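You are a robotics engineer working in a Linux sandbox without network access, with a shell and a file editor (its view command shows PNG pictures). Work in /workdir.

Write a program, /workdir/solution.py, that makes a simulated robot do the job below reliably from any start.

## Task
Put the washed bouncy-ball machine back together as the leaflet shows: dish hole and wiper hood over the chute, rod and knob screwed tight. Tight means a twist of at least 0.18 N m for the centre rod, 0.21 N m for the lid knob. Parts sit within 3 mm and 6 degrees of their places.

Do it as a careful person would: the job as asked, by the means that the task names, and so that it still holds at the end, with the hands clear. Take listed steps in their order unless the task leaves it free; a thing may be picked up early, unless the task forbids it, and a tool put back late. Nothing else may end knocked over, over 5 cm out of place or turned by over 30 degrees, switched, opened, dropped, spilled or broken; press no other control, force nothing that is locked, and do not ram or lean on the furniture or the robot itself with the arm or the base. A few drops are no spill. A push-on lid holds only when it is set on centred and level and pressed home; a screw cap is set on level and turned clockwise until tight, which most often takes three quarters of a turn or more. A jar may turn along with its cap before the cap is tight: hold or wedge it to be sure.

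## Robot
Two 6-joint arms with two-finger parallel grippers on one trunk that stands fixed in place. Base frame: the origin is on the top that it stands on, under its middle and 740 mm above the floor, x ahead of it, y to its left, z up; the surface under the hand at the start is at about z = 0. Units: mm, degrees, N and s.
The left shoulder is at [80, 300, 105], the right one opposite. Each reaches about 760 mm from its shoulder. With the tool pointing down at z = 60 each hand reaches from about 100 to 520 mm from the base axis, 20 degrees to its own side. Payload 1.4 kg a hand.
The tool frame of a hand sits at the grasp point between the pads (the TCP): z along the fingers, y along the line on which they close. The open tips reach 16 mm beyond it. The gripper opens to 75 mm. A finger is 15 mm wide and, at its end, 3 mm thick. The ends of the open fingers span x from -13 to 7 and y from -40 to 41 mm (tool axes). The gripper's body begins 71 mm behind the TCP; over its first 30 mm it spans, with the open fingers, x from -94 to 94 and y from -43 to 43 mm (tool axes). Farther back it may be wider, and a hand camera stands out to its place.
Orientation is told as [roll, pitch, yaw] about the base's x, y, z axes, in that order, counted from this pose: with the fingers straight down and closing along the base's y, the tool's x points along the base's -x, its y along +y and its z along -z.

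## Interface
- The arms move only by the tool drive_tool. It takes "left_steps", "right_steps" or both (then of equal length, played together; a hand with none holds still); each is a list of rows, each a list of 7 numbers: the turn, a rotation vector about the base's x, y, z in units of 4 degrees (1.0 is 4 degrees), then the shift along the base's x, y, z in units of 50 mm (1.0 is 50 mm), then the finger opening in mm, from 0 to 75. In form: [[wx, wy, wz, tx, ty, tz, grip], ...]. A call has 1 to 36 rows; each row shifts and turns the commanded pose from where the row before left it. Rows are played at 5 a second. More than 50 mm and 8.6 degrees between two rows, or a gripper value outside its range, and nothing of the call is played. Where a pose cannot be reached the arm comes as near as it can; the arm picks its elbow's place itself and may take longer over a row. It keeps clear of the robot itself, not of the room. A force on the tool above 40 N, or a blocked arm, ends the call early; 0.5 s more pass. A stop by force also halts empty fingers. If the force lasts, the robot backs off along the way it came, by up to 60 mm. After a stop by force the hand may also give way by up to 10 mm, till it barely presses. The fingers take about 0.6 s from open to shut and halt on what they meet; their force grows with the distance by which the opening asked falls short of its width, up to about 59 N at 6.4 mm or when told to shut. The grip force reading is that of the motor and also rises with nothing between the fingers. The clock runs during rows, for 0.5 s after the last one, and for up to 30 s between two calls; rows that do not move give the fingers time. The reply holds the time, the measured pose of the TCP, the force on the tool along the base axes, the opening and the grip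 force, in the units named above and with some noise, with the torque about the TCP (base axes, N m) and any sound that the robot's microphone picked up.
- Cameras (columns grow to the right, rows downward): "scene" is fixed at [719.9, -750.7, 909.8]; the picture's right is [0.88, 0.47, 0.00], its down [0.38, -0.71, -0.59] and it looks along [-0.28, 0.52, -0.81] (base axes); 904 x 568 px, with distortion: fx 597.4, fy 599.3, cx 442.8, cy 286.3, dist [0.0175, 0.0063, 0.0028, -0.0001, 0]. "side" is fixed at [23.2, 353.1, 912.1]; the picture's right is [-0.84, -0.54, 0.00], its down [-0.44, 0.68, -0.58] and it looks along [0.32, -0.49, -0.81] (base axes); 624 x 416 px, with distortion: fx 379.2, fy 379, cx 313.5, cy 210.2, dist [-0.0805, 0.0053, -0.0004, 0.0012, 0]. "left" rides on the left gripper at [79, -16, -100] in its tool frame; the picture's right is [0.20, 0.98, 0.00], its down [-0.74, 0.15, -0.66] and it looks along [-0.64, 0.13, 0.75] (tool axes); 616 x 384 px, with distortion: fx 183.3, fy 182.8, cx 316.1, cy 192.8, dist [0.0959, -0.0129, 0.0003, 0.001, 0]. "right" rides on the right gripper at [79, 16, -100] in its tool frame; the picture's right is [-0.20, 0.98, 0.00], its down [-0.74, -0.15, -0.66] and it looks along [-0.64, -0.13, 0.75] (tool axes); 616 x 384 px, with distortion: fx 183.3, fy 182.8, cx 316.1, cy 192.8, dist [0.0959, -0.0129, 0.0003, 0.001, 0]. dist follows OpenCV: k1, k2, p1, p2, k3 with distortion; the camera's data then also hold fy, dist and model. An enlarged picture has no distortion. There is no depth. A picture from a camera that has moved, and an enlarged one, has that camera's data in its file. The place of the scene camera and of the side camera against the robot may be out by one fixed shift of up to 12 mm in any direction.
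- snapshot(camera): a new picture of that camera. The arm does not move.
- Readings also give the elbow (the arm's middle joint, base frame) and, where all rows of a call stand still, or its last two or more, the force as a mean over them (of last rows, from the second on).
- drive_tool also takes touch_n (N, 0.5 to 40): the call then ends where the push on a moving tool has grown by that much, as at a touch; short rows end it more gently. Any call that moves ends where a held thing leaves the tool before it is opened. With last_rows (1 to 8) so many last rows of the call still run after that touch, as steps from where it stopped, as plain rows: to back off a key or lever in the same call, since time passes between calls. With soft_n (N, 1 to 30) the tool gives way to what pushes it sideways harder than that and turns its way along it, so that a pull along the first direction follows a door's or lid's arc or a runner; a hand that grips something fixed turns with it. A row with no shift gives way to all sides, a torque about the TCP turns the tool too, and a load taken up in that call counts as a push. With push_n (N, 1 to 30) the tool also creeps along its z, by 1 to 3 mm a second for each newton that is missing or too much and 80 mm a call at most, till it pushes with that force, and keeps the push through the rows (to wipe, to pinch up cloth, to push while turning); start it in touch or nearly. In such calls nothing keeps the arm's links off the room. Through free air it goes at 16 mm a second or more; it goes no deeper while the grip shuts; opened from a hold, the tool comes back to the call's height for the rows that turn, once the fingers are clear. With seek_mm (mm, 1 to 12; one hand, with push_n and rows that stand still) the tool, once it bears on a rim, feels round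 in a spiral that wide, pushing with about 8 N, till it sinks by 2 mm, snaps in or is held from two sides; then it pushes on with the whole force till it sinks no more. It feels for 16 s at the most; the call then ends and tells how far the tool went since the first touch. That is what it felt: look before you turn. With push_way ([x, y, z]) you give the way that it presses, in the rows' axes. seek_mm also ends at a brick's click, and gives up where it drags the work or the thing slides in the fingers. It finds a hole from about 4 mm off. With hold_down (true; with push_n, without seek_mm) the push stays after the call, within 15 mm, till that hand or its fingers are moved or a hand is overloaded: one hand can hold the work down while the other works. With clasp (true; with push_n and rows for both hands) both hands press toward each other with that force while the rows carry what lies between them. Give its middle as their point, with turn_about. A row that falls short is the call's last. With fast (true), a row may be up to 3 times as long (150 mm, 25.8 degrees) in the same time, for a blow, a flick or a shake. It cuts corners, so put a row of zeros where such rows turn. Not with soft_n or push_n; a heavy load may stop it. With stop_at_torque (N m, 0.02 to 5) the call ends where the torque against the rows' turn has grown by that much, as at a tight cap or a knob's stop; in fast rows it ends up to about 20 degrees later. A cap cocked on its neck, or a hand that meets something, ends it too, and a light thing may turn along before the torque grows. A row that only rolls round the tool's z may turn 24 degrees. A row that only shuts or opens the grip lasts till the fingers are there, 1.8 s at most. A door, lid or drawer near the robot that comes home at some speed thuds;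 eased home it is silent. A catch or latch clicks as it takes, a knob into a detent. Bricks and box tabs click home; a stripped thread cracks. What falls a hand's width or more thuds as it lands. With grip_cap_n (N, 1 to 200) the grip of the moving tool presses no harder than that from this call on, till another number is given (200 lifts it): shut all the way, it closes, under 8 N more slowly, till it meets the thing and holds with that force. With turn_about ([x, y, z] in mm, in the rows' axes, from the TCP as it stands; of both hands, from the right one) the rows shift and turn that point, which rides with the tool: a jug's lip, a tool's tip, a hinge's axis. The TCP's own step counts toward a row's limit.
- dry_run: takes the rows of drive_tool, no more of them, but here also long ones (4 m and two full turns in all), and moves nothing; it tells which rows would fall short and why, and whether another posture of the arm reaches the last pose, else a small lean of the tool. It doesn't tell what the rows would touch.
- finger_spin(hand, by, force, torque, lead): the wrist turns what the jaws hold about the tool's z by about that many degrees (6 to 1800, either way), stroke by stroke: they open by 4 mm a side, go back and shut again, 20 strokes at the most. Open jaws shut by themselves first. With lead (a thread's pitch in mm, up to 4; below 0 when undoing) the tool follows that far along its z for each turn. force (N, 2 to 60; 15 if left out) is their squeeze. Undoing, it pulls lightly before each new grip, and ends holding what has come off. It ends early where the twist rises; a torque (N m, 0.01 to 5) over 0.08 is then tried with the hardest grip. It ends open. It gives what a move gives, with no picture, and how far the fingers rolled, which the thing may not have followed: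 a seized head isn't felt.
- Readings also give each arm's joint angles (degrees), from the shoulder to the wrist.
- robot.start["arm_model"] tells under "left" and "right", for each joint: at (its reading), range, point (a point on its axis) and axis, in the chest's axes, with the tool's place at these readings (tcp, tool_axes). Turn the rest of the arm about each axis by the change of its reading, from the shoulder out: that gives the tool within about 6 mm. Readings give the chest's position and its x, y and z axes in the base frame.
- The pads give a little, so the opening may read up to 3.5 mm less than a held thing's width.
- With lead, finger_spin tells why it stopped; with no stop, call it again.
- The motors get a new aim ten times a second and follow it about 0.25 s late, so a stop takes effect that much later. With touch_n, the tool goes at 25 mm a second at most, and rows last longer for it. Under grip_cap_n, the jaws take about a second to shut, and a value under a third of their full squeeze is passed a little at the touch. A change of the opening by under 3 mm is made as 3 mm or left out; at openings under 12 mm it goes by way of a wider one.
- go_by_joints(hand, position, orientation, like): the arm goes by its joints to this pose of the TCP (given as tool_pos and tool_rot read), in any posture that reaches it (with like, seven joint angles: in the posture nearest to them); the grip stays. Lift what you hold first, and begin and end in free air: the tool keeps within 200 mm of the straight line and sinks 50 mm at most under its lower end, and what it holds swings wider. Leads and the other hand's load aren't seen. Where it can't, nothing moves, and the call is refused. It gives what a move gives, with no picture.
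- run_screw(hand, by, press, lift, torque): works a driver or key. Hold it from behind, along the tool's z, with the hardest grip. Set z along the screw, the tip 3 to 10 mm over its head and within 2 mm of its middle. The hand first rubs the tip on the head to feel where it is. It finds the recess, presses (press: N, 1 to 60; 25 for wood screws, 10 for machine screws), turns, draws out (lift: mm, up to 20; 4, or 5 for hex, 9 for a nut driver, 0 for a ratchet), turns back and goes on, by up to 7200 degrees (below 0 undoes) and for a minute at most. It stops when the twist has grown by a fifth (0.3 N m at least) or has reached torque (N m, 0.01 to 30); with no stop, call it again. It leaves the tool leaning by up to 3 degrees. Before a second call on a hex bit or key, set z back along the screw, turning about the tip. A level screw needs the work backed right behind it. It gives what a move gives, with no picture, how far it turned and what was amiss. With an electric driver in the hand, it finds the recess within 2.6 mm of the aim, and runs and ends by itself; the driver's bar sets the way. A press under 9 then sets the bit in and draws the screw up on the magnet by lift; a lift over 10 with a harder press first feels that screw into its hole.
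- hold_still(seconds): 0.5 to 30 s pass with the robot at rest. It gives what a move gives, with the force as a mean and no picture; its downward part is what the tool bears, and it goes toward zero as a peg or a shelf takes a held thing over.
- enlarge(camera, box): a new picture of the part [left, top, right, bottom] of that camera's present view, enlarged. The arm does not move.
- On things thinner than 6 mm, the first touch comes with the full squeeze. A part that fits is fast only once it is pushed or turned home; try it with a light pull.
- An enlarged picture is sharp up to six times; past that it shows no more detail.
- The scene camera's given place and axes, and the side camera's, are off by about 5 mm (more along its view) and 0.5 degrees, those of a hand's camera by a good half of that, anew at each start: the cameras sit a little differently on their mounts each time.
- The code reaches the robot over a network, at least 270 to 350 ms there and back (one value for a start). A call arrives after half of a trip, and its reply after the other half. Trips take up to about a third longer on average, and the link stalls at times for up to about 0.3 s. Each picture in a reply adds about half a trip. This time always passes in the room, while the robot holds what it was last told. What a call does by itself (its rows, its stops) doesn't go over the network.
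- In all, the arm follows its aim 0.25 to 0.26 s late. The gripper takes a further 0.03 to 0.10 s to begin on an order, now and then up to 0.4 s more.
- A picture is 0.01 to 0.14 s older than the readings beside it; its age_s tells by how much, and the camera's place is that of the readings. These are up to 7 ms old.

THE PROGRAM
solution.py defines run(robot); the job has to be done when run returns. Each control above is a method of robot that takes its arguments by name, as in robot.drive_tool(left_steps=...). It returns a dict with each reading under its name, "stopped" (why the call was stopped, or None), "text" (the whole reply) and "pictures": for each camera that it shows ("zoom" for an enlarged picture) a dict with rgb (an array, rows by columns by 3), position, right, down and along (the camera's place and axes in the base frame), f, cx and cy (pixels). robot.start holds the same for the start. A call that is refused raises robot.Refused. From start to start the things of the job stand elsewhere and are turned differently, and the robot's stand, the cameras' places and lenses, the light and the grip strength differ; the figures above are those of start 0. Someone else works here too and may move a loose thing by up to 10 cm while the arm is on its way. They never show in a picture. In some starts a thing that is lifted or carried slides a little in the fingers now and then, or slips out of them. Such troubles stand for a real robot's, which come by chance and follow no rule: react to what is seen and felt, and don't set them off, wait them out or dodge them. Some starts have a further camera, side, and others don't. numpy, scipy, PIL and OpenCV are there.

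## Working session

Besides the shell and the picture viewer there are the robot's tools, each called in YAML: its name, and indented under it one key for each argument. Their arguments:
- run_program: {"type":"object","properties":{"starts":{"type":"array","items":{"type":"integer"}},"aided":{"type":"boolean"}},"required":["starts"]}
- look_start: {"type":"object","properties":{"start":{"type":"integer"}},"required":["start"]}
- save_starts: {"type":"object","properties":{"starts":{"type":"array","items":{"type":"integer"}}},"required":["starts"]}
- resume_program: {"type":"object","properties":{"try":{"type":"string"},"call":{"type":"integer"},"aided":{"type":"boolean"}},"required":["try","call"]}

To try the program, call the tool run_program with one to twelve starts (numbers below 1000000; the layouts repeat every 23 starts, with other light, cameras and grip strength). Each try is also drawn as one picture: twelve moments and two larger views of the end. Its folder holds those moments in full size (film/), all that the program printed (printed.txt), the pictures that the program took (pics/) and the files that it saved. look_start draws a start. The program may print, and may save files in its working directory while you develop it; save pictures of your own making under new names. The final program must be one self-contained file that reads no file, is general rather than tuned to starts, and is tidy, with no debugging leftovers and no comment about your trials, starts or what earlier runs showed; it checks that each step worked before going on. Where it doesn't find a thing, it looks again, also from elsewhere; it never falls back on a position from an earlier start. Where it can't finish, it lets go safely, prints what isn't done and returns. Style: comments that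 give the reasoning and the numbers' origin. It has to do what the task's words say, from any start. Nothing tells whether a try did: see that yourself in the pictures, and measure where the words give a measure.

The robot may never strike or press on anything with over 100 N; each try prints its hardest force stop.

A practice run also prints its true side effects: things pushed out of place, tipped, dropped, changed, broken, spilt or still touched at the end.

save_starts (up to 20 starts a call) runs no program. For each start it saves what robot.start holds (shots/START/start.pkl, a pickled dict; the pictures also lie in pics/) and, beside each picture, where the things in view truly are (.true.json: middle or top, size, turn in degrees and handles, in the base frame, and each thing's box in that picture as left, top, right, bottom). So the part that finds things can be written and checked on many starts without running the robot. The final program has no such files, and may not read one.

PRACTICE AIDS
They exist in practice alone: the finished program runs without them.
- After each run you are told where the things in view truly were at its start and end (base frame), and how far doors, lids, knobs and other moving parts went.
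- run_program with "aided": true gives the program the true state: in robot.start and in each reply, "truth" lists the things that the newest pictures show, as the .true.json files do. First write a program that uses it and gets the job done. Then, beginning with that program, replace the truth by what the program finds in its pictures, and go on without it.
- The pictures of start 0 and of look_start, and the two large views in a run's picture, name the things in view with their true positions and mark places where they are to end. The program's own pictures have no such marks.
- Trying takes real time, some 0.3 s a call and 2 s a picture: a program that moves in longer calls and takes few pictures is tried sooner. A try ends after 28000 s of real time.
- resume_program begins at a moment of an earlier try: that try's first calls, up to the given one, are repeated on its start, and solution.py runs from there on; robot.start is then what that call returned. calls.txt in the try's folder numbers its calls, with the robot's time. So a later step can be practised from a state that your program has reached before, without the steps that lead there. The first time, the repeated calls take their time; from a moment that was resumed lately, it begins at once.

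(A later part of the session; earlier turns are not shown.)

run_program:
  starts: [163,170,154,161,162,159]
  aided: true

```text
start 163: the program ran to its end; ended at 2944 s after 1073 calls; force stops 0; side effects: none; picture: runs/033_start163/film.png
truly, at the start (base frame, mm): machine foot middle [273.0, -15.0, 82.0], turned -87.0 degrees; coin cup middle [490.0, 99.0, 18.0], turned 145.0 degrees; ball chute middle [96.0, 38.0, 17.0], turned -170.0 degrees; machine body middle [453.0, -37.0, 50.0], turned 20.0 degrees; coin mechanism middle [325.0, 120.0, 27.0], turned -83.0 degrees; hopper dish middle [481.0, 304.0, 19.0], turned 138.0 degrees; pocket wheel middle [57.0, -135.0, 12.0], turned -100.0 degrees; wiper plate middle [289.0, -215.0, 12.0], turned 85.0 degrees; clear globe middle [468.0, -377.0, 50.0], turned -83.0 degrees; machine lid middle [247.0, -363.0, 16.0], turned -98.0 degrees; centre rod middle [516.0, -277.0, 58.0], turned -99.0 degrees; lid knob middle [327.0, -120.0, 10.0], turned -88.0 degrees; ball machine leaflet middle [658.0, -251.0, 133.0], turned -92.0 degrees; sealed jar of bouncy balls middle [670.0, 380.0, 61.0], turned -90.0 degrees
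truly, at the end (base frame, mm): machine foot middle [273.0, -15.0, 82.0], turned -87.0 degrees; coin cup middle [310.0, -13.0, 30.0], turned -87.0 degrees; ball chute middle [235.0, -16.0, 29.0], turned -87.0 degrees; machine body middle [281.0, -15.0, 62.0], turned -87.0 degrees; coin mechanism middle [226.0, -17.0, 83.0], turned -87.0 degrees; hopper dish middle [281.0, -15.0, 124.0], turned -87.0 degrees; pocket wheel middle [281.0, -15.0, 128.0], turned -87.0 degrees; wiper plate middle [276.0, -15.0, 142.0], turned -87.0 degrees; clear globe middle [281.0, -15.0, 181.0], turned 44.0 degrees; machine lid middle [281.0, -15.0, 240.0], turned 14.0 degrees; centre rod middle [281.0, -14.0, 211.0], turned 150.0 degrees; lid knob middle [281.0, -14.0, 265.0], turned -137.0 degrees
The rod holds a twist of 0.60 N m.
The knob holds a twist of 0.36 N m.
The machine is together, with rod and knob tight.

start 170: the program ran to its end; ended at 2785 s after 1048 calls; force stops 0; side effects: none; picture: runs/033_start170/film.png
truly, at the start (base frame, mm): machine foot middle [311.0, 57.0, 82.0], turned -96.0 degrees; coin cup middle [250.0, 354.0, 18.0], turned 73.0 degrees; ball chute middle [210.0, 189.0, 17.0], turned -10.0 degrees; machine body middle [547.0, 163.0, 50.0], turned -147.0 degrees; coin mechanism middle [307.0, 217.0, 27.0], turned -136.0 degrees; hopper dish middle [469.0, 432.0, 19.0], turned -47.0 degrees; pocket wheel middle [113.0, -120.0, 12.0], turned 163.0 degrees; wiper plate middle [285.0, -95.0, 12.0], turned 90.0 degrees; clear globe middle [410.0, -247.0, 50.0], turned -5.0 degrees; machine lid middle [240.0, -322.0, 16.0], turned 96.0 degrees; centre rod middle [493.0, -126.0, 58.0], turned -73.0 degrees; lid knob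 middle [511.0, -177.0, 10.0], turned -72.0 degrees; ball machine leaflet middle [656.0, -186.0, 133.0], turned -93.0 degrees; sealed jar of bouncy balls middle [670.0, 480.0, 61.0], turned -90.0 degrees
truly, at the end (base frame, mm): machine foot middle [311.0, 57.0, 82.0], turned -96.0 degrees; coin cup middle [347.0, 52.0, 30.0], turned -97.0 degrees; ball chute middle [273.0, 61.0, 29.0], turned -96.0 degrees; machine body middle [319.0, 56.0, 62.0], turned -96.0 degrees; coin mechanism middle [264.0, 62.0, 83.0], turned -96.0 degrees; hopper dish middle [319.0, 56.0, 124.0], turned -96.0 degrees; pocket wheel middle [319.0, 56.0, 128.0], turned -96.0 degrees; wiper plate middle [314.0, 57.0, 142.0], turned -96.0 degrees; clear globe middle [319.0, 55.0, 181.0], turned 23.0 degrees; machine lid middle [319.0, 56.0, 240.0], turned 98.0 degrees; centre rod middle [319.0, 56.0, 211.0], turned 124.0 degrees; lid knob middle [319.0, 56.0, 265.0], turned 1.0 degrees
The rod holds a twist of 0.60 N m.
The knob holds a twist of 0.60 N m.
The machine is together, with rod and knob tight.

start 154: the program ran to its end; ended at 2833 s after 1056 calls; force stops 0; side effects: none; picture: runs/033_start154/film.png
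truly, at the start (base frame, mm): machine foot middle [344.0, -49.0, 82.0], turned 100.0 degrees; coin cup middle [375.0, 96.0, 18.0], turned -21.0 degrees; ball chute middle [555.0, 93.0, 17.0], turned 143.0 degrees; machine body middle [538.0, 237.0, 50.0], turned 103.0 degrees; coin mechanism middle [516.0, -1.0, 27.0], turned 152.0 degrees; hopper dish middle [205.0, 129.0, 19.0], turned 72.0 degrees; pocket wheel middle [234.0, -283.0, 12.0], turned -94.0 degrees; wiper plate middle [369.0, -270.0, 12.0], turned 156.0 degrees; clear globe middle [370.0, -565.0, 50.0], turned -109.0 degrees; machine lid middle [143.0, -496.0, 16.0], turned 43.0 degrees; centre rod middle [498.0, -279.0, 58.0], turned -87.0 degrees; lid knob middle [268.0, -432.0, 10.0], turned -95.0 degrees; ball machine leaflet middle [644.0, -347.0, 133.0], turned -92.0 degrees; sealed jar of bouncy balls middle [670.0, 280.0, 61.0], turned -90.0 degrees
truly, at the end (base frame, mm): machine foot middle [343.0, -48.0, 82.0], turned 99.0 degrees; coin cup middle [307.0, -54.0, 30.0], turned 100.0 degrees; ball chute middle [380.0, -43.0, 29.0], turned 99.0 degrees; machine body middle [335.0, -50.0, 62.0], turned 99.0 degrees; coin mechanism middle [390.0, -41.0, 83.0], turned 99.0 degrees; hopper dish middle [335.0, -49.0, 124.0], turned 99.0 degrees; pocket wheel middle [336.0, -50.0, 128.0], turned 99.0 degrees; wiper plate middle [340.0, -49.0, 142.0], turned 102.0 degrees; clear globe middle [335.0, -49.0, 181.0], turned 162.0 degrees; machine lid middle [336.0, -49.0, 240.0], turned 72.0 degrees; centre rod middle [335.0, -50.0, 211.0], turned 157.0 degrees; lid knob middle [335.0, -50.0, 265.0], turned -86.0 degrees
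The rod holds a twist of 0.60 N m.
The knob holds a twist of 0.60 N m.
The machine is together, with rod and knob tight.

start 161: the program ran to its end; ended at 269 s after 68 calls; force stops 0; side effects: none; picture: runs/033_start161/film.png
truly, at the start (base frame, mm): machine foot middle [286.0, -188.0, 82.0], turned -118.0 degrees; coin cup middle [470.0, -169.0, 18.0], turned 143.0 degrees; ball chute middle [107.0, 50.0, 17.0], turned 13.0 degrees; machine body middle [481.0, 120.0, 50.0], turned 76.0 degrees; coin mechanism middle [367.0, -2.0, 27.0], turned 115.0 degrees; hopper dish middle [238.0, 179.0, 19.0], turned 71.0 degrees; pocket wheel middle [403.0, -331.0, 12.0], turned -37.0 degrees; wiper plate middle [510.0, -249.0, 12.0], turned -28.0 degrees; clear globe middle [682.0, -430.0, 50.0], turned -133.0 degrees; machine lid middle [516.0, -527.0, 16.0], turned -61.0 degrees; centre rod middle [643.0, -337.0, 58.0], turned -29.0 degrees; lid knob middle [579.0, -350.0, 10.0], turned -34.0 degrees; sealed jar of bouncy balls middle [346.0, 389.0, 61.0], turned -45.0 degrees
truly, at the end (base frame, mm): machine foot middle [286.0, -188.0, 82.0], turned -118.0 degrees; coin cup middle [470.0, -169.0, 18.0], turned 143.0 degrees; ball chute middle [107.0, 50.0, 17.0], turned 13.0 degrees; machine body middle [481.0, 120.0, 50.0], turned 76.0 degrees; coin mechanism middle [367.0, -2.0, 27.0], turned 115.0 degrees; hopper dish middle [238.0, 179.0, 19.0], turned 71.0 degrees; pocket wheel middle [403.0, -331.0, 12.0], turned -37.0 degrees; wiper plate middle [510.0, -249.0, 12.0], turned -28.0 degrees; clear globe middle [682.0, -430.0, 50.0], turned -133.0 degrees; machine lid middle [516.0, -527.0, 16.0], turned -61.0 degrees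; centre rod middle [643.0, -337.0, 58.0], turned -29.0 degrees; lid knob middle [579.0, -350.0, 10.0], turned -34.0 degrees; sealed jar of bouncy balls middle [346.0, 389.0, 61.0], turned -45.0 degrees
Stopped: the cup doesn't get to its place
Not done: cup, chute, body, mechanism, dish, wheel, wiper, rod, globe, lid, knob

start 162: the program ran to its end; ended at 2852 s after 1036 calls; force stops 0; side effects: none; picture: runs/033_start162/film.png
truly, at the start (base frame, mm): machine foot middle [183.0, -46.0, 82.0], turned 152.0 degrees; coin cup middle [181.0, 278.0, 18.0], turned 7.0 degrees; ball chute middle [509.0, 77.0, 17.0], turned -22.0 degrees; machine body middle [602.0, 251.0, 50.0], turned 30.0 degrees; coin mechanism middle [375.0, 246.0, 27.0], turned 105.0 degrees; hopper dish middle [177.0, 418.0, 19.0], turned 88.0 degrees; pocket wheel middle [230.0, 140.0, 12.0], turned 91.0 degrees; wiper plate middle [385.0, -3.0, 12.0], turned 74.0 degrees; clear globe middle [427.0, -248.0, 50.0], turned -89.0 degrees; machine lid middle [243.0, -312.0, 16.0], turned -109.0 degrees; centre rod middle [365.0, -146.0, 58.0], turned -106.0 degrees; lid knob middle [356.0, 106.0, 10.0], turned 135.0 degrees; ball machine leaflet middle [656.0, -199.0, 133.0], turned -88.0 degrees; sealed jar of bouncy balls middle [670.0, 480.0, 61.0], turned -90.0 degrees
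truly, at the end (base frame, mm): machine foot middle [241.0, -59.0, 82.0], turned 30.0 degrees; coin cup middle [223.0, -28.0, 30.0], turned 30.0 degrees; ball chute middle [259.0, -92.0, 29.0], turned 29.0 degrees; machine body middle [237.0, -53.0, 62.0], turned 30.0 degrees; coin mechanism middle [265.0, -100.0, 83.0], turned 30.0 degrees; hopper dish middle [237.0, -53.0, 124.0], turned 30.0 degrees; pocket wheel middle [237.0, -52.0, 128.0], turned 30.0 degrees; wiper plate middle [239.0, -56.0, 142.0], turned 33.0 degrees; clear globe middle [237.0, -53.0, 181.0], turned 22.0 degrees; machine lid middle [236.0, -52.0, 240.0], turned -124.0 degrees; centre rod middle [237.0, -52.0, 211.0], turned 64.0 degrees; lid knob middle [237.0, -52.0, 265.0], turned 107.0 degrees
The rod holds a twist of 0.60 N m.
The knob holds a twist of 0.36 N m.
The machine is together, with rod and knob tight.

start 159: the program ran to its end; ended at 2826 s after 1041 calls; force stops 0; side effects: none; picture: runs/033_start159/film.png
truly, at the start (base frame, mm): machine foot middle [270.0, -91.0, 82.0], turned -104.0 degrees; coin cup middle [409.0, -98.0, 18.0], turned -99.0 degrees; ball chute middle [538.0, -76.0, 17.0], turned -162.0 degrees; machine body middle [486.0, 273.0, 50.0], turned 170.0 degrees; coin mechanism middle [477.0, 90.0, 27.0], turned 90.0 degrees; hopper dish middle [171.0, 121.0, 19.0], turned -150.0 degrees; pocket wheel middle [302.0, -281.0, 12.0], turned -126.0 degrees; wiper plate middle [480.0, -203.0, 12.0], turned -85.0 degrees; clear globe middle [449.0, -491.0, 50.0], turned 67.0 degrees; machine lid middle [209.0, -468.0, 16.0], turned -8.0 degrees; centre rod middle [454.0, -309.0, 58.0], turned -116.0 degrees; lid knob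 middle [327.0, -388.0, 10.0], turned -107.0 degrees; ball machine leaflet middle [662.0, -381.0, 133.0], turned -90.0 degrees; sealed jar of bouncy balls middle [670.0, 280.0, 61.0], turned -90.0 degrees
truly, at the end (base frame, mm): machine foot middle [270.0, -90.0, 82.0], turned -105.0 degrees; coin cup middle [305.0, -99.0, 30.0], turned -105.0 degrees; ball chute middle [233.0, -80.0, 29.0], turned -105.0 degrees; machine body middle [277.0, -93.0, 62.0], turned -105.0 degrees; coin mechanism middle [224.0, -78.0, 83.0], turned -105.0 degrees; hopper dish middle [277.0, -92.0, 124.0], turned -105.0 degrees; pocket wheel middle [277.0, -91.0, 128.0], turned -104.0 degrees; wiper plate middle [273.0, -91.0, 142.0], turned -106.0 degrees; clear globe middle [277.0, -92.0, 181.0], turned -169.0 degrees; machine lid middle [277.0, -92.0, 240.0], turned 105.0 degrees; centre rod middle [277.0, -92.0, 211.0], turned 136.0 degrees; lid knob middle [277.0, -92.0, 265.0], turned 32.0 degrees
The rod holds a twist of 0.50 N m.
The knob holds a twist of 0.60 N m.
The machine is together, with rod and knob tight.
```

```bash
cd /workdir; grep -n "TROUBLE\|== LEG" runs/033_start161/log.txt | head -60; wc -l runs/033_start161/log.txt; cat runs/033_start161/printed.txt | tail -20
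```

```text
26:== LEG #43 foot right g 22 lean 28 low 105 w 14 cost 0.8 [ 300. -156.    0.] 80s
33:== LEG #44 foot right g 21 lean 20 low 105 w 14 cost 0.8 [ 300. -156.    0.] 92s
39:== LEG #45 foot right g 23 lean 36 low 105 w 14 cost 1.0 [ 300. -156.    0.] 102s
45:== LEG #46 cup right g 139 lean -30 low 22 w 27.8 cost 5.8 seat 102s
53:== LEG #48 cup right g 184 lean -30 low 22 w 27.8 cost 5.9 seat 3s
60:== LEG #50 cup right g 5 lean 10 low 17 w 56 cost 5.7 [ 228. -372.    0.] 2s
67:== LEG #52 cup right g 20 lean 10 low 17 w 56 cost 5.7 [ 228. -372.    0.] 3s
74:== LEG #54 cup right g 113 lean 10 low 22 w 27.8 cost 5.7 [ 228. -372.    0.] 3s
81:== LEG #56 cup right g 128 lean 10 low 22 w 27.8 cost 5.7 [ 228. -372.    0.] 3s
88:== LEG #58 cup right g 35 lean 10 low 24 w 56 cost 6.0 [ 228. -372.    0.] 3s
95:== LEG #60 cup right g 50 lean 10 low 24 w 56 cost 6.0 [ 228. -372.    0.] 3s
102:== LEG #62 cup right g 6 lean 20 low 17 w 56 cost 6.1 [ 228. -372.    0.] 3s
109:== LEG #64 cup right g 21 lean 20 low 17 w 56 cost 6.1 [ 228. -372.    0.] 3s
116:== LEG #66 cup right g 65 lean 10 low 24 w 56 cost 6.3 [ 228. -372.    0.] 3s
120 runs/033_start161/log.txt
Stopped: the cup doesn't get to its place
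Not done: cup, chute, body, mechanism, dish, wheel, wiper, rod, globe, lid, knob
```

```bash
cd /workdir; wc -l src/*.py; cat src/k_job.py
```

```text
    84 src/a_geo.py
    97 src/b_kin.py
   136 src/c_shape.py
   105 src/d_parts.py
   100 src/e_view.py
   245 src/f_fit.py
   196 src/g_room.py
   188 src/h_plan.py
   164 src/i_rig.py
   212 src/j_room.py
   356 src/jj_find.py
   646 src/k_job.py
  2529 total


# ---------------------------------------------------------------- the job

DETOUR = 4  # setting a part down on the way counts as much as a few awkward grasps
HOP = 7  # mm; a short step sticks in the joints' friction, but a hop and a slow descent don't
EASY = 22  # what all the carries cost at the least
STALL = 0.6  # N m at which a stroke is stopped; from about 0.7 on, the whole machine would turn on the table


class Stuck(Trouble):
    """There is no way to do a step from where things stand."""


class Job(Finder):
    def __init__(self, robot):
        super().__init__(robot)
        self.shunned = {}  # extra cost of grasps that have failed
        self.tight = []  # the screws that are done
        self.turned = dict.fromkeys(PARTS, 0.0)  # degrees by which the hand has turned each screw
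        self.rehearsed = None  # where the foot stood when it was last found good enough
        self.doubted = set()  # the parts that have been sought afresh for want of a grasp
        self.squarings = 3  # how many more times the wiper may be turned back

    # ---- planning

    def stand(self, part, T, things, **way):
        space = functools.lru_cache(None)(lambda side, opening: Space(self.belief.linkage(side), things, opening))
        return Stand(part, T, {side: self.belief.linkage(side) for side in SIDES}, space, **way)

    def seat_stand(self, part, foot, things):
        sweep = FIRST_TURN if part.tight else 0
        return self.stand(part, foot @ part.seat, things, lift=part.over, sweep=sweep, opening="loose")

    def lift_for(self, part):
        """How far a part has to go straight up from where it is to come free."""
        at = self.belief.pose(part.name, "foot")[:3, 3] - part.seat[:3, 3]
        bottom = apply(self.belief.pose(part.name), part.shape.corners)[:, 2].min()
        return max(part.over - at[2] if norm(at[:2]) < 40 else LIFT - bottom, 5.0)

    def grasp_costs(self, part):
        return {side: np.array([g.cost + self.shunned.get((part.name, side, i), 0) for i, g in enumerate(part.grasps)])
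                for side in SIDES}

    def take_off(self, part, things):
        """Where a part stands (None if it is in the hand), and what each grasp has cost once it is lifted."""
        own = self.grasp_costs(part)
        if self.held:
            return None, {side: np.where((np.arange(len(own[side])) == self.held.g) & self.holds(side), own[side], np.inf)
                          for side in SIDES}
        here = self.stand(part, self.belief.pose(part.name), things, lift=self.lift_for(part))
        return here, {side: own[side] + cost for side, cost in here.costs().items()}

    def plan(self, part):
        """The next carry: to the seat, or first to a spot on the table from where that is easier."""
        things = self.things([part.name])
        here, before = self.take_off(part, things)
        seat = self.seat_stand(part, self.belief.pose("foot"), things)
        best, end = seat.choose(before), seat
        limit = best[0] - DETOUR if best else np.inf
        if best and self.held:  # a grasp that keeps failing makes it worth while to set the part down and take it anew
            limit += 2 * self.shunned.get((part.name, *best[1:]), 0)
        if limit > 0:
            own, ways = self.grasp_costs(part), []
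            after = {side: own[side] + cost for side, cost in seat.costs().items()}
            for cost, T in self.free_spots(part, things):
                spot = self.stand(part, T, things)
                bound = sum(min((c[side] + spot.least(side)).min() for side in SIDES) for c in (before, after))
                ways.append((cost + bound, cost, spot))
            for bound, cost, spot in sorted(ways, key=first)[:120]:
                if bound >= limit - 0.3:
                    break
                there = spot.choose(before, limit - cost)
                onward = there and spot.choose(after, limit - cost - there[0])
                if onward:
                    limit = cost + there[0] + onward[0]
                    best, end = (limit + DETOUR, *there[1:]), spot
        if best is None:
            raise Stuck("no grasp reaches both the %s and its seat" % part.name)
        return Leg(part, *best, here and here.place(*best[1:]), end.place(*best[1:]), None if end is seat else end.T)

    def done(self, part):
        return part.name in (self.tight if part.tight else self.machine)

    def to_come(self):
        return [part for part in PARTS.values() if part.name not in self.machine]

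    def twin(self):
        """A copy with empty hands, on which things can be thought elsewhere."""
        twin = copy.copy(self)
        twin.belief, twin.machine, twin.held = self.belief.copy(), list(self.machine), None
        return twin

    def rehearse(self, foot, limit=np.inf):
        """What the carries to come would cost with the foot at that pose, played through on a copy up to a limit."""
        twin, total = self.twin(), 0.0
        twin.belief.value["foot"] = foot
        for part in self.to_come():
            try:
                total += 0 if lies(twin.belief.pose(part.name)) else twin.plan(part).cost
            except Stuck:
                total += 100
            if total > limit:
                break
            twin.belief.add(part.name, raised(part.seat, -part.thread), np.eye(6), "foot")
            twin.machine.append(part.name)
        return total

    def plan_foot(self):
        """A carry of the foot to where its seats are much easier to reach, or None."""
        part, limit = PARTS["foot"], self.rehearse(self.belief.pose("foot")) - 3 * DETOUR
        if limit < EASY:
            return None
        things, ways, best = self.things(self.machine), [], None
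        here, before = self.take_off(part, self.things(["foot"]))
        for cost, T in self.free_spots(part, things):
            spot = self.stand(part, T, things)
            there = spot.choose(before)
            if there:
                cost += there[0] + norm(T[:3, 3] - here.T[:3, 3]) / 100
                # The seats beside the post and the highest one are the hard ones.
                for hard in (PARTS["globe"], PARTS["chute"], PARTS["mechanism"]):
                    way = self.seat_stand(hard, T, {**things, "foot": (part.shape, T, 0)}).choose(self.grasp_costs(hard))
                    cost += way[0] if way else 30
                ways.append((cost, Leg(part, *there, here.place(*there[1:]), spot.place(*there[1:]), T)))
        level = lambda leg: Space(self.belief.linkage(leg.side), things, leg.grasp.width,
                                  load=(part.shape, inv(leg.grasp.T))).level_way(here.T, leg.spot) is not None
        for leg in itertools.islice(filter(level, (leg for _, leg in sorted(ways, key=first))), 6):
            cost = leg.cost + self.rehearse(leg.spot, limit - leg.cost)
            if cost < limit:
                limit, best = cost, leg
        return best

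    def plan_screw(self, part):
        """The grip for turning a screw, and the longest stroke that it allows. On a thin shaft the pads would slip."""
        thick = np.array([g.width > 20 for g in part.grasps])
        own = {side: np.where(thick, cost, np.inf) for side, cost in self.grasp_costs(part).items()}
        T, ways = raised(self.belief.pose("foot") @ part.seat, -part.thread), []
        for sweep in (120, 90, 65, 45, 30):
            stand = self.stand(part, T, self.things([part.name]), lift=part.thread + HOP, sweep=sweep)
            best = stand.choose(own)
            if best:
                ways.append((best[0] + 200 / sweep, Leg(part, *best, stand.place(*best[1:]), sweep=sweep)))
        if not ways:
            raise Stuck("no grip can turn the " + part.name)
        return min(ways, key=first)[1]

    def plan_squaring(self):
        """A grip for turning the wiper back, if the rod has dragged it toward the end of its play; or None."""
        if self.squarings and abs(yaw_of(self.belief.value["wiper"])) > 3:
            stand = self.stand(CLAMPED, self.belief.pose("wiper"), self.things(["wiper"]))
            steep = np.array([g.lean <= 60 for g in CLAMPED.grasps])  # a flatter hand would hide the wiper from its camera
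            best = stand.choose({side: np.where(steep, cost, np.inf) for side, cost in self.grasp_costs(CLAMPED).items()})
            return best and Leg(CLAMPED, *best, np.eye(4))
        return None

    def plan_spot(self, part, stance, zones={}):
        """The easiest carry to a free spot in that stance, or None."""
        things, best = self.things(self.group(part.name)), None
        here, before = self.take_off(part, things)
        for cost, T in self.free_spots(part, {**things, **zones}, stance):
            spot, cost = self.stand(part, T, things), cost + norm((T - self.belief.pose(part.name))[:2, 3]) / 200
            there = spot.choose(before, best.cost - cost if best else np.inf)
            if there:
                best = Leg(part, cost + there[0], *there[1:], here and here.place(*there[1:]), spot.place(*there[1:]), T)
        return best

    def plan_aside(self):
        """The easiest way to set down what is in the hand."""
        for stance in stances(self.held.name):
            leg = self.plan_spot(self.held.part, stance)
            if leg:
                return leg
        raise Stuck("no room to set down the " + self.held.name)

    def plan_raising(self, part):
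        """The next carry of a part that has fallen over. Where no hand can tilt it upright at once, it is first
        laid down in other ways: the cheapest chain of up to four carries is worked out from its end."""
        things, table = self.things([part.name]), lambda costs: np.array([costs[side] for side in SIDES])
        here, before = self.take_off(part, things)
        if np.isfinite(table(before)).any():
            # An arm can lean its hand most freely some 350 mm from its base.
            handy = lambda spot: spot[0] + min(abs(norm((spot[1][:3, 3] - X)[:2]) - 350) for X in BASE.values()) / 100
            ends = [(0, self.seat_stand(part, self.belief.pose("foot"), things))]
            for stance in stances(part.name):
                spots = sorted(self.free_spots(part, things, stance), key=handy)[:60]
                ends += [(cost, self.stand(part, T, things)) for cost, T in spots]
            costs = np.array([cost + table(end.costs()) for cost, end in ends])
            rest = np.array([0] + [np.inf if lies(end.T) else DETOUR for _, end in ends[1:]])[:, None, None]
            for _ in range(3):
                onward = (costs + rest).min(0) + table(self.grasp_costs(part))
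                rest = np.minimum(rest, (costs + onward).min((1, 2), keepdims=True) + DETOUR)
            total = table(before) + costs + rest
            i, arm, g = np.unravel_index(total.argmin(), total.shape)
            if np.isfinite(total.min()):
                side, end = SIDES[arm], ends[i][1]
                return Leg(part, total.min(), side, g, here.place(side, g), end.place(side, g), end.T if i else None)
        raise Stuck("no grasp can stand the %s up" % part.name)

    def plan_step(self, part):
        if part.name in self.machine:
            return self.plan_screw(part)
        return self.plan_raising(part) if not self.held and lies(self.belief.pose(part.name)) else self.plan(part)

    def plan_clearing(self, part):
        """A carry that takes a neighbour out of the way of a part or of its seat, or None."""
        ends, twin = [middle_of(n, self.belief.pose(n)) for n in (part.name, "foot")], self.twin()
        apart = lambda other: min(norm(middle_of(other.name, self.belief.pose(other.name)) - X) for X in ends)
        for other in sorted(set(self.to_come()) - {part}, key=apart):
            twin.forget(other.name)
            with contextlib.suppress(Stuck):
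                twin.plan_step(part)
                for radius in (220, 160, 100):  # a leaning hand with its wrist needs up to 220 mm
                    leg = self.plan_spot(other, np.eye(4), {i: (pillar(radius, 10), pose(p=X), 0) for i, X in enumerate(ends)})
                    if leg:
                        return leg
        return None

    def next_leg(self):
        """What to do next, in the leaflet's order; None when all is done."""
        part = next((part for part in PARTS.values() if not self.done(part)), None)
        if self.held and self.held.part is not part:
            return self.plan_aside()
        foot = self.belief.pose("foot")
        rehearsed = self.rehearsed is not None and norm(twist_to(self.rehearsed, foot)) < 20
        # With the body on it, the machine is too heavy for a hand.
        if not (rehearsed or self.held or "body" in self.machine):
            leg = self.plan_foot()
            if leg:
                return leg
            self.rehearsed = foot
        leg = part is PARTS["globe"] and not self.held and self.plan_squaring()
        if leg:
            return leg
        try:
            return part and self.plan_step(part)
        except Stuck:
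            leg = self.plan_aside() if self.held else self.plan_clearing(part)
            if leg:
                return leg
            if part.name in self.machine or part.name in self.doubted:
                raise
        # It may only seem to stand so badly.
        self.doubted.add(part.name)
        self.forget(part.name)
        self.find(None, part.name)
        return self.next_leg()

    def free_spots(self, part, things, stance=np.eye(4)):
        """(cost, pose) of places to set a part down: between where things stood, so surely on the table."""
        grid = np.stack(np.meshgrid(np.arange(-12, 700, 12), np.arange(-588, 589, 12), [10.0]), -1)
        room = 80 - self.table.distance(grid)
        for shape, T, pad in {**FIXTURES, **things}.values():
            room = np.minimum(room, Hull(apply(T, shape.corners) * [1, 1, 100] - 100 * UP).distance(grid) - pad)
        corners = apply(stance, part.shape.corners)
        rim = corners[ConvexHull(corners[:, :2]).vertices]
        rim = np.vstack([rim + t * (np.roll(rim, 1, 0) - rim) for t in np.arange(0, 1, 4 / max(len(rim) * 0.5, 16))])
        within_reach = (np.abs(grid - [340, 0, 0]) < [222, 450, 20]).all(-1)
        X, spots = grid[within_reach & (self.table.distance(grid) < 0) & (room > -corners[:, :2].min(0).max())] * [1, 1, 0], []
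        for yaw in range(0, whole_turn(part.name, stance), 30) if len(X) else ():
            under = (X[:, None] + np.vstack([[0, 0, 0], apply(flat(0, 0, 0, yaw), rim)]) - grid[0, 0, 0])[..., :2] / 12
            gap = cv2.remap(np.float32(room[..., 0]), np.float32(under), None, cv2.INTER_LINEAR).min(1)
            while gap.max() > 8:
                i = gap.argmax()
                spots.append((max(0, 30 - gap[i]) / 15, flat(*X[i], yaw) @ stance))
< truncated lines 279-381 >
..., radius * np.cos(a), radius * np.sin(a), 0 * t]
        way = [twisted(T, twist, (T @ part)[:3, 3]) for twist in twists]
        self.move(side, [[q, q], self.joints(side, np.array(way))], free=False, press=min(sink / soft, leg.part.weight + 4))

    def watch(self, leg, slip, thorough=False):
        """A look at the held part and the machine, either of which may have slipped by about that much.
        From the hand one may hide the other, so the fixed cameras join in on demand or after a surprise."""
        name, names = leg.name, [leg.name] + self.machine
        self.belief.blur(name, spread(slip, slip, 0.7 * slip, 0.7 * slip))
        self.belief.blur("foot", spread(0.05, slip, slip, 0.05))
        seat = self.belief.pose("foot") @ leg.part.seat
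        X = np.vstack([self.around([name], leg.side), apply(seat, leg.part.shape.corners),
                       *(seat[:3, 3] + d for d in np.vstack([np.eye(3), -np.eye(3)]) * 45)])
        view, before = self.photo(leg.side, X), self.belief.copy()
        there = {} if thorough else self.see(view, names)
        change = twist_to(before.pose(name, "foot"), self.belief.pose(name, "foot"))
        if not there.get(name) or not there["foot"] or norm(change) > 3:
            self.belief = before
            fixed = [camera for camera in self.lenses if camera not in SIDES and self.in_sight(camera, [name]) > 0.25]
            there = self.see(view, names, more=[self.photo(camera, self.around(names, camera)) for camera in fixed])
        if there["foot"] is False or there[name] is False:
            raise Trouble("lost sight of the " + (name if there["foot"] else "machine"))
        if slip >= 1 and name in ("dish", "wheel"):
            self.check_roll(view, name, [name])

    def insert(self, leg):
        part, name, side = leg.part, leg.name, leg.side
        aside, thorough = np.zeros(3), (name, side, leg.g) in self.shunned
        seat = lambda h: self.belief.pose("foot") @ shifted(part.seat, aside + UP * h) @ leg.put
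        tool = lambda h: seat(h) @ inv(self.belief.value[name])
        self.approach(side, lambda: tool(part.over), "foot")
        self.watch(leg, 1.0, thorough=True)
        self.glide(side, tool(part.over))
        # The look may be a millimetre out each time, so further attempts aim a little to each side.
        for aside[:2] in (0, 0), (0, 0), (1.3, 0), (0, 1.3), (-1.3, 0), (0, -1.3):
            h = part.gates[0] + 5
            self.glide(side, tool(h + HOP), tool(h), pace=6)
            self.line_up(side, lambda: tool(h), lambda: self.watch(leg, 0.3, thorough), 0.7)
            for goal in [gate + 5 for gate in part.gates[1:]] + [-3]:
                while not self.lower(leg, tool, h, goal) and self.height(leg, tool) > 2:
                    h = self.height(leg, tool)
                    self.sway(leg, tool(h), 4.5, 7)
                    if self.height(leg, tool) > h - 2:
                        break
                    h = self.height(leg, tool)
                h = self.height(leg, tool)
                if h > goal + 6:
                    break
                if goal < 0:
                    self.sway(leg, tool(max(h, 0)), 1.5, 14)
                self.watch(leg, 0.6, thorough)
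            if not self.seated(part):
                thorough = True
                self.watch(leg, 0.6, thorough)
            # Deep in a long guide a part only sticks because it is held askew, and pulling would lift the guide too.
            if self.seated(part, short=max(part.gates[-1] - 17, 0)):
                return
            self.glide(side, raised(self.belief.pose(side), 6), tool(part.gates[0] + 14), pace=5, free=False)
            self.watch(leg, 1.5, thorough)
        raise Trouble("the %s doesn't go in" % name)

    def swing(self, side, T, axis, start, end, **options):
        """Turns the tool pose T clockwise about an upright axis, from one angle to the other."""
        angles = start + (end - start) * ease(int(abs(end - start) / 4) + 3)
        return self.move(side, [self.joints(side, np.array([twisted(T, np.r_[-a * UP, 0, 0, 0], axis) for a in angles]))],
                         free=False, **options)

    def release(self, leg):
        part, name, side = leg.part, leg.name, leg.side
        if part.tight:
            self.swing(side, self.belief.pose(side), self.belief.pose(name)[:3, 3], 0, FIRST_TURN, press=part.weight + 1)
            self.turned[name] = FIRST_TURN
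        self.belief.attach(name, "foot")
        self.let_go(leg.grasp.loose)
        if not self.seated(part):  # one that stuck in its guides has now slid home
            self.belief.value[name] = part.seat @ leg.put
        self.belief.blur(name, spread(1.2, 1.5, 0.8, 1))
        self.machine.append(name)
        self.withdraw(leg)
        self.rise(side, name)
        for camera in itertools.islice((camera for camera in self.vantages(side) if self.in_sight(camera, [name]) > 0.25), 3):
            view = self.photo(camera, self.around(self.machine, camera))
            if self.see(view, self.machine)[name]:
                if name == "wheel":
                    self.check_roll(view, name, self.machine)
                if self.seated(part):
                    return
        self.machine.remove(name)
        self.belief.attach(name, None)
        raise Trouble("the %s didn't stay in its place" % name)

    def check_roll(self, view, name, names):
        """A round part may have rolled in the fingers unseen, which only its holes or corners tell."""
        fits = []
        for yaw in range(-45, 46, 15):
            guess = self.belief.copy()
            guess.value[name] = guess.value[name] @ flat(0, 0, 0, yaw)
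            guess.blur(name, spread(0.1, 6, 0.1, 0.1))
            trial, scores, _ = self.judge(guess, [view], names)
            fits.append((scores.get(name, 0) + 0.04 * (yaw == 0), trial))
        belief = max(fits, key=first)[1]
        if abs(yaw_of(inv(self.belief.value[name]) @ belief.value[name])) > 2:
            self.belief = belief

    # ---- screwing

    def stroke(self, side, T, axis, sweep, step, idle=0.0):
        """Turns clockwise from T in steps. The twist (N m) after each, less what the joints' friction reads."""
        marks, width, twists = np.linspace(0, sweep, -(-sweep // step) + 1), self.width(side), []
        for start, end in zip(marks, marks[1:]):
            stopped = self.swing(side, T, axis, start, end, stop_at_torque=STALL)
            if stopped:
                # After a stop the arm has let up, so the reading tells nothing.
                return twists + [STALL] * 4 * ("torque" in stopped)
            wrench = self.wrench(side)
            twists.append(wrench[2] + np.cross(T[:3, 3] - axis, wrench[3:])[2] / 1000 - idle)
            # Pads that slide round a tight screw walk off it by and by.
            if self.width(side) < width - 1.2 or sum(np.array(twists) > 0.1) >= 4:
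                break
        return twists

    def swing_back(self, side, T, axis):
        """Takes the open hand back round the axis to T, by a hop, since it would sag on a level way."""
        angle = yaw_of(self.belief.pose(side) @ inv(T))
        way = [twisted(T, np.r_[UP * angle * (1 - t), UP * HOP * min(1, 3 * t)], axis) for t in ease(int(abs(angle) / 4) + 3)]
        down = [raised(T, HOP * (1 - t)) for t in ease(5)]
        if self.move(side, [self.joints(side, np.array(poses)) for poses in (way, down)]):
            raise Trouble("the %s hand was stopped beside the screw" % side)

    def look_in(self, side):
        """A look round the latest screw. It goes down, and it shakes the parts under it in their play."""
        *under, screw = self.machine[-3:]
        self.belief.blur(screw, spread(0.05, 0, 0.05, 0.4))
        for name in under:
            self.belief.blur(name, spread(0.15, 0.3, 0.25, 0.1))
        self.belief.blur("foot", spread(0.02, 0.5, 0.3, 0.02))
        X = self.belief.pose(screw)[:3, 3] + 70 * np.vstack([np.eye(3), -np.eye(3)])
        if self.look(side, self.machine, X)["foot"] is False:
            raise Trouble("lost sight of the machine")

    def tighten(self, leg):
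        """Turns a screw down with the hardest grip, till it stands and the pads slide round it."""
        part, name, side, grasp, sweep = leg.part, leg.name, leg.side, leg.grasp, leg.sweep
        left = lambda: max(self.belief.value[name][2, 3] - part.seat[2, 3] + part.thread, 0)
        height = lambda: part.seat[2, 3] - part.thread + left()
        axis = lambda: apply(self.belief.pose("foot"), [*self.belief.value[name][:2, 3], height()])
        upright = self.belief.pose("foot")[:3, :3]
        tool = lambda share=0: pose(upright, axis()) @ leg.take @ grasp.off(share)
        look = lambda: self.look_in(side)
        self.reach(leg, "foot", tool, look, 1.5, slack=0)
        idle, twists = np.mean(self.stroke(side, tool(), axis(), sweep, 15) or 0), []
        if abs(idle) > 0.2:
            raise Trouble("the open %s hand can't turn freely round the %s" % (side, name))
        for _ in range(0, int(360 * (part.thread / PITCH + 5)), min(sweep, 60)):
            self.swing_back(side, tool(), axis())
            self.line_up(side, tool, look, 1.5, slack=0)
            self.set_grip(side, 0)
            if abs(self.width(side) - grasp.width) > 4:
                raise Trouble("missed the " + name)
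            # In the thread's last turn the twist is read more often.
            last = self.turned[name] > 360 * (part.thread / PITCH - 1) or left() < 0.5
            twists += self.stroke(side, tool(), axis(), sweep, 15 if last else 60, idle)
            # A stroke that the twist has stopped counts as whole, or a tight screw would be tried for ever.
            self.turned[name] += sweep if last and STALL in twists[-1:] else yaw_of(tool() @ inv(self.belief.pose(side)))
            self.set_grip(side, grasp.wide)
            # The readings scatter, and at rest they fall short of the twist in the move; a free run reads 0.04.
            recent = np.sort(twists[-16:])
            if (self.turned[name] > 360 * (part.thread / PITCH + 0.5) and len(recent) == 16
                    and recent[3] > 0.6 * part.tight and recent[-3] > part.tight):
                print("The %s holds a twist of %.2f N m." % (name, recent[-3]))
                self.tight.append(name)
                self.swing_back(side, tool(), axis())
                return self.withdraw(leg)
        raise Trouble("the %s doesn't get tight" % name)

    def square_up(self, leg):
        """Turns the wiper back to the middle of its play, whose ends are too near the 6 degrees allowed."""
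        side, self.squarings = leg.side, self.squarings - 1
        self.reach(leg, "foot", lambda share: self.belief.pose("wiper") @ leg.grasp.off(share), lambda: self.look_in(side), 1.5)
        self.set_grip(side, 0)
        T, off, turned = self.belief.pose(side), yaw_of(self.belief.value["wiper"]), 0
        # The soft arm falls short by a few degrees, so it is led on in small steps.
        for end in off + np.sign(off) * np.arange(0, 8, 1.5):
            stopped = self.swing(side, T, self.belief.pose("wiper")[:3, 3], -turned, end, stop_at_torque=STALL)
            turned = yaw_of(self.belief.pose(side) @ inv(T))
            if stopped or abs(turned) > abs(off) - 0.5:
                break
        self.set_grip(side, leg.grasp.wide)
        self.belief.value["wiper"] = self.belief.value["wiper"] @ flat(0, 0, 0, turned)
        self.belief.blur("wiper", spread(0.1, 3, 0.2, 0.1))
        self.look_in(side)
        self.withdraw(leg)
        self.look_in(side)

    # ---- the steps, and what to do after a mishap

    def back_out(self, leg):
        """Takes the hand, with its load if it still has one, away from what it was working on."""
        name, side = leg.name, leg.side
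        if self.held and self.width(side) < max(0.7, leg.grasp.width - 5):
            self.held = None
            self.forget(name)
        if self.held:
            self.glide(side, raised(self.belief.pose(side), self.lift_for(leg.part)), pace=5, free=False)
        else:
            if self.grip[side] == 0:
                self.set_grip(side, leg.grasp.loose)
            if self.space(side, self.grip[side]).gap(self.belief.q[side]) < 15:
                self.withdraw(leg)

    def recover(self, leg):
        name, side = leg.name, leg.side
        self.shunned[name, side, leg.g] = self.shunned.get((name, side, leg.g), 0) + 2
        for step in (lambda: self.back_out(leg), lambda: self.rise(side)):
            with contextlib.suppress(Trouble):
                step()
        if self.held:
            self.jolt(self.belief, name, 2)
            self.look(side, [name])
        elif name not in self.machine and not (name in self.belief.shapes and self.confirm(side, name)):
            self.find(side, name)
        if "foot" not in self.belief.shapes or self.belief.parent["foot"] is None and self.confirm(side, "foot") is False:
            self.find(side, "foot")

    def carry_out(self, leg):
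        self.park(SIDES[leg.side == "left"])
        if leg.sweep:
            return self.tighten(leg)
        if leg.part is CLAMPED:
            return self.square_up(leg)
        if not self.held:
            self.pick(leg)
        self.held = leg
        if leg.spot is not None:
            return self.put_down(leg)
        self.insert(leg)
        self.release(leg)

    def assemble(self):
        mishaps = dict.fromkeys(PARTS, 0)
        for leg in iter(self.next_leg, None):
            try:
                self.carry_out(leg)
                mishaps[leg.name] += 0.5  # so that setting down and picking up can't go on for ever
            except Moved:
                mishaps[leg.name] += 0.5
            except Trouble:
                mishaps[leg.name] += 1
                self.recover(leg)
            if mishaps[leg.name] > 10:
                raise Trouble("the %s doesn't get to its place" % leg.name)

    def clear_off(self):
        """Sets down what is still in the hand, and takes both hands away."""
        for _ in range(3):
            with contextlib.suppress(Trouble):
                if self.held:
                    self.carry_out(self.plan_aside())
        for side in SIDES:
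            with contextlib.suppress(Trouble):
                self.park(side)

    def settle(self):
        """Tightening drags the wiper hard against the end of its play; the strain takes a minute or two to ease."""
        for _ in range(4 if self.tight else 0):
            self.robot.hold_still(seconds=30)


def run(robot):
    job = Job(robot)
    try:
        job.survey()
        job.assemble()
    except Trouble as trouble:
        print("Stopped:", trouble)
    job.clear_off()
    job.settle()
    undone = [part.name for part in PARTS.values() if not job.done(part)]
    print("Not done: " + ", ".join(undone) if undone else "The machine is together, with rod and knob tight.")
```

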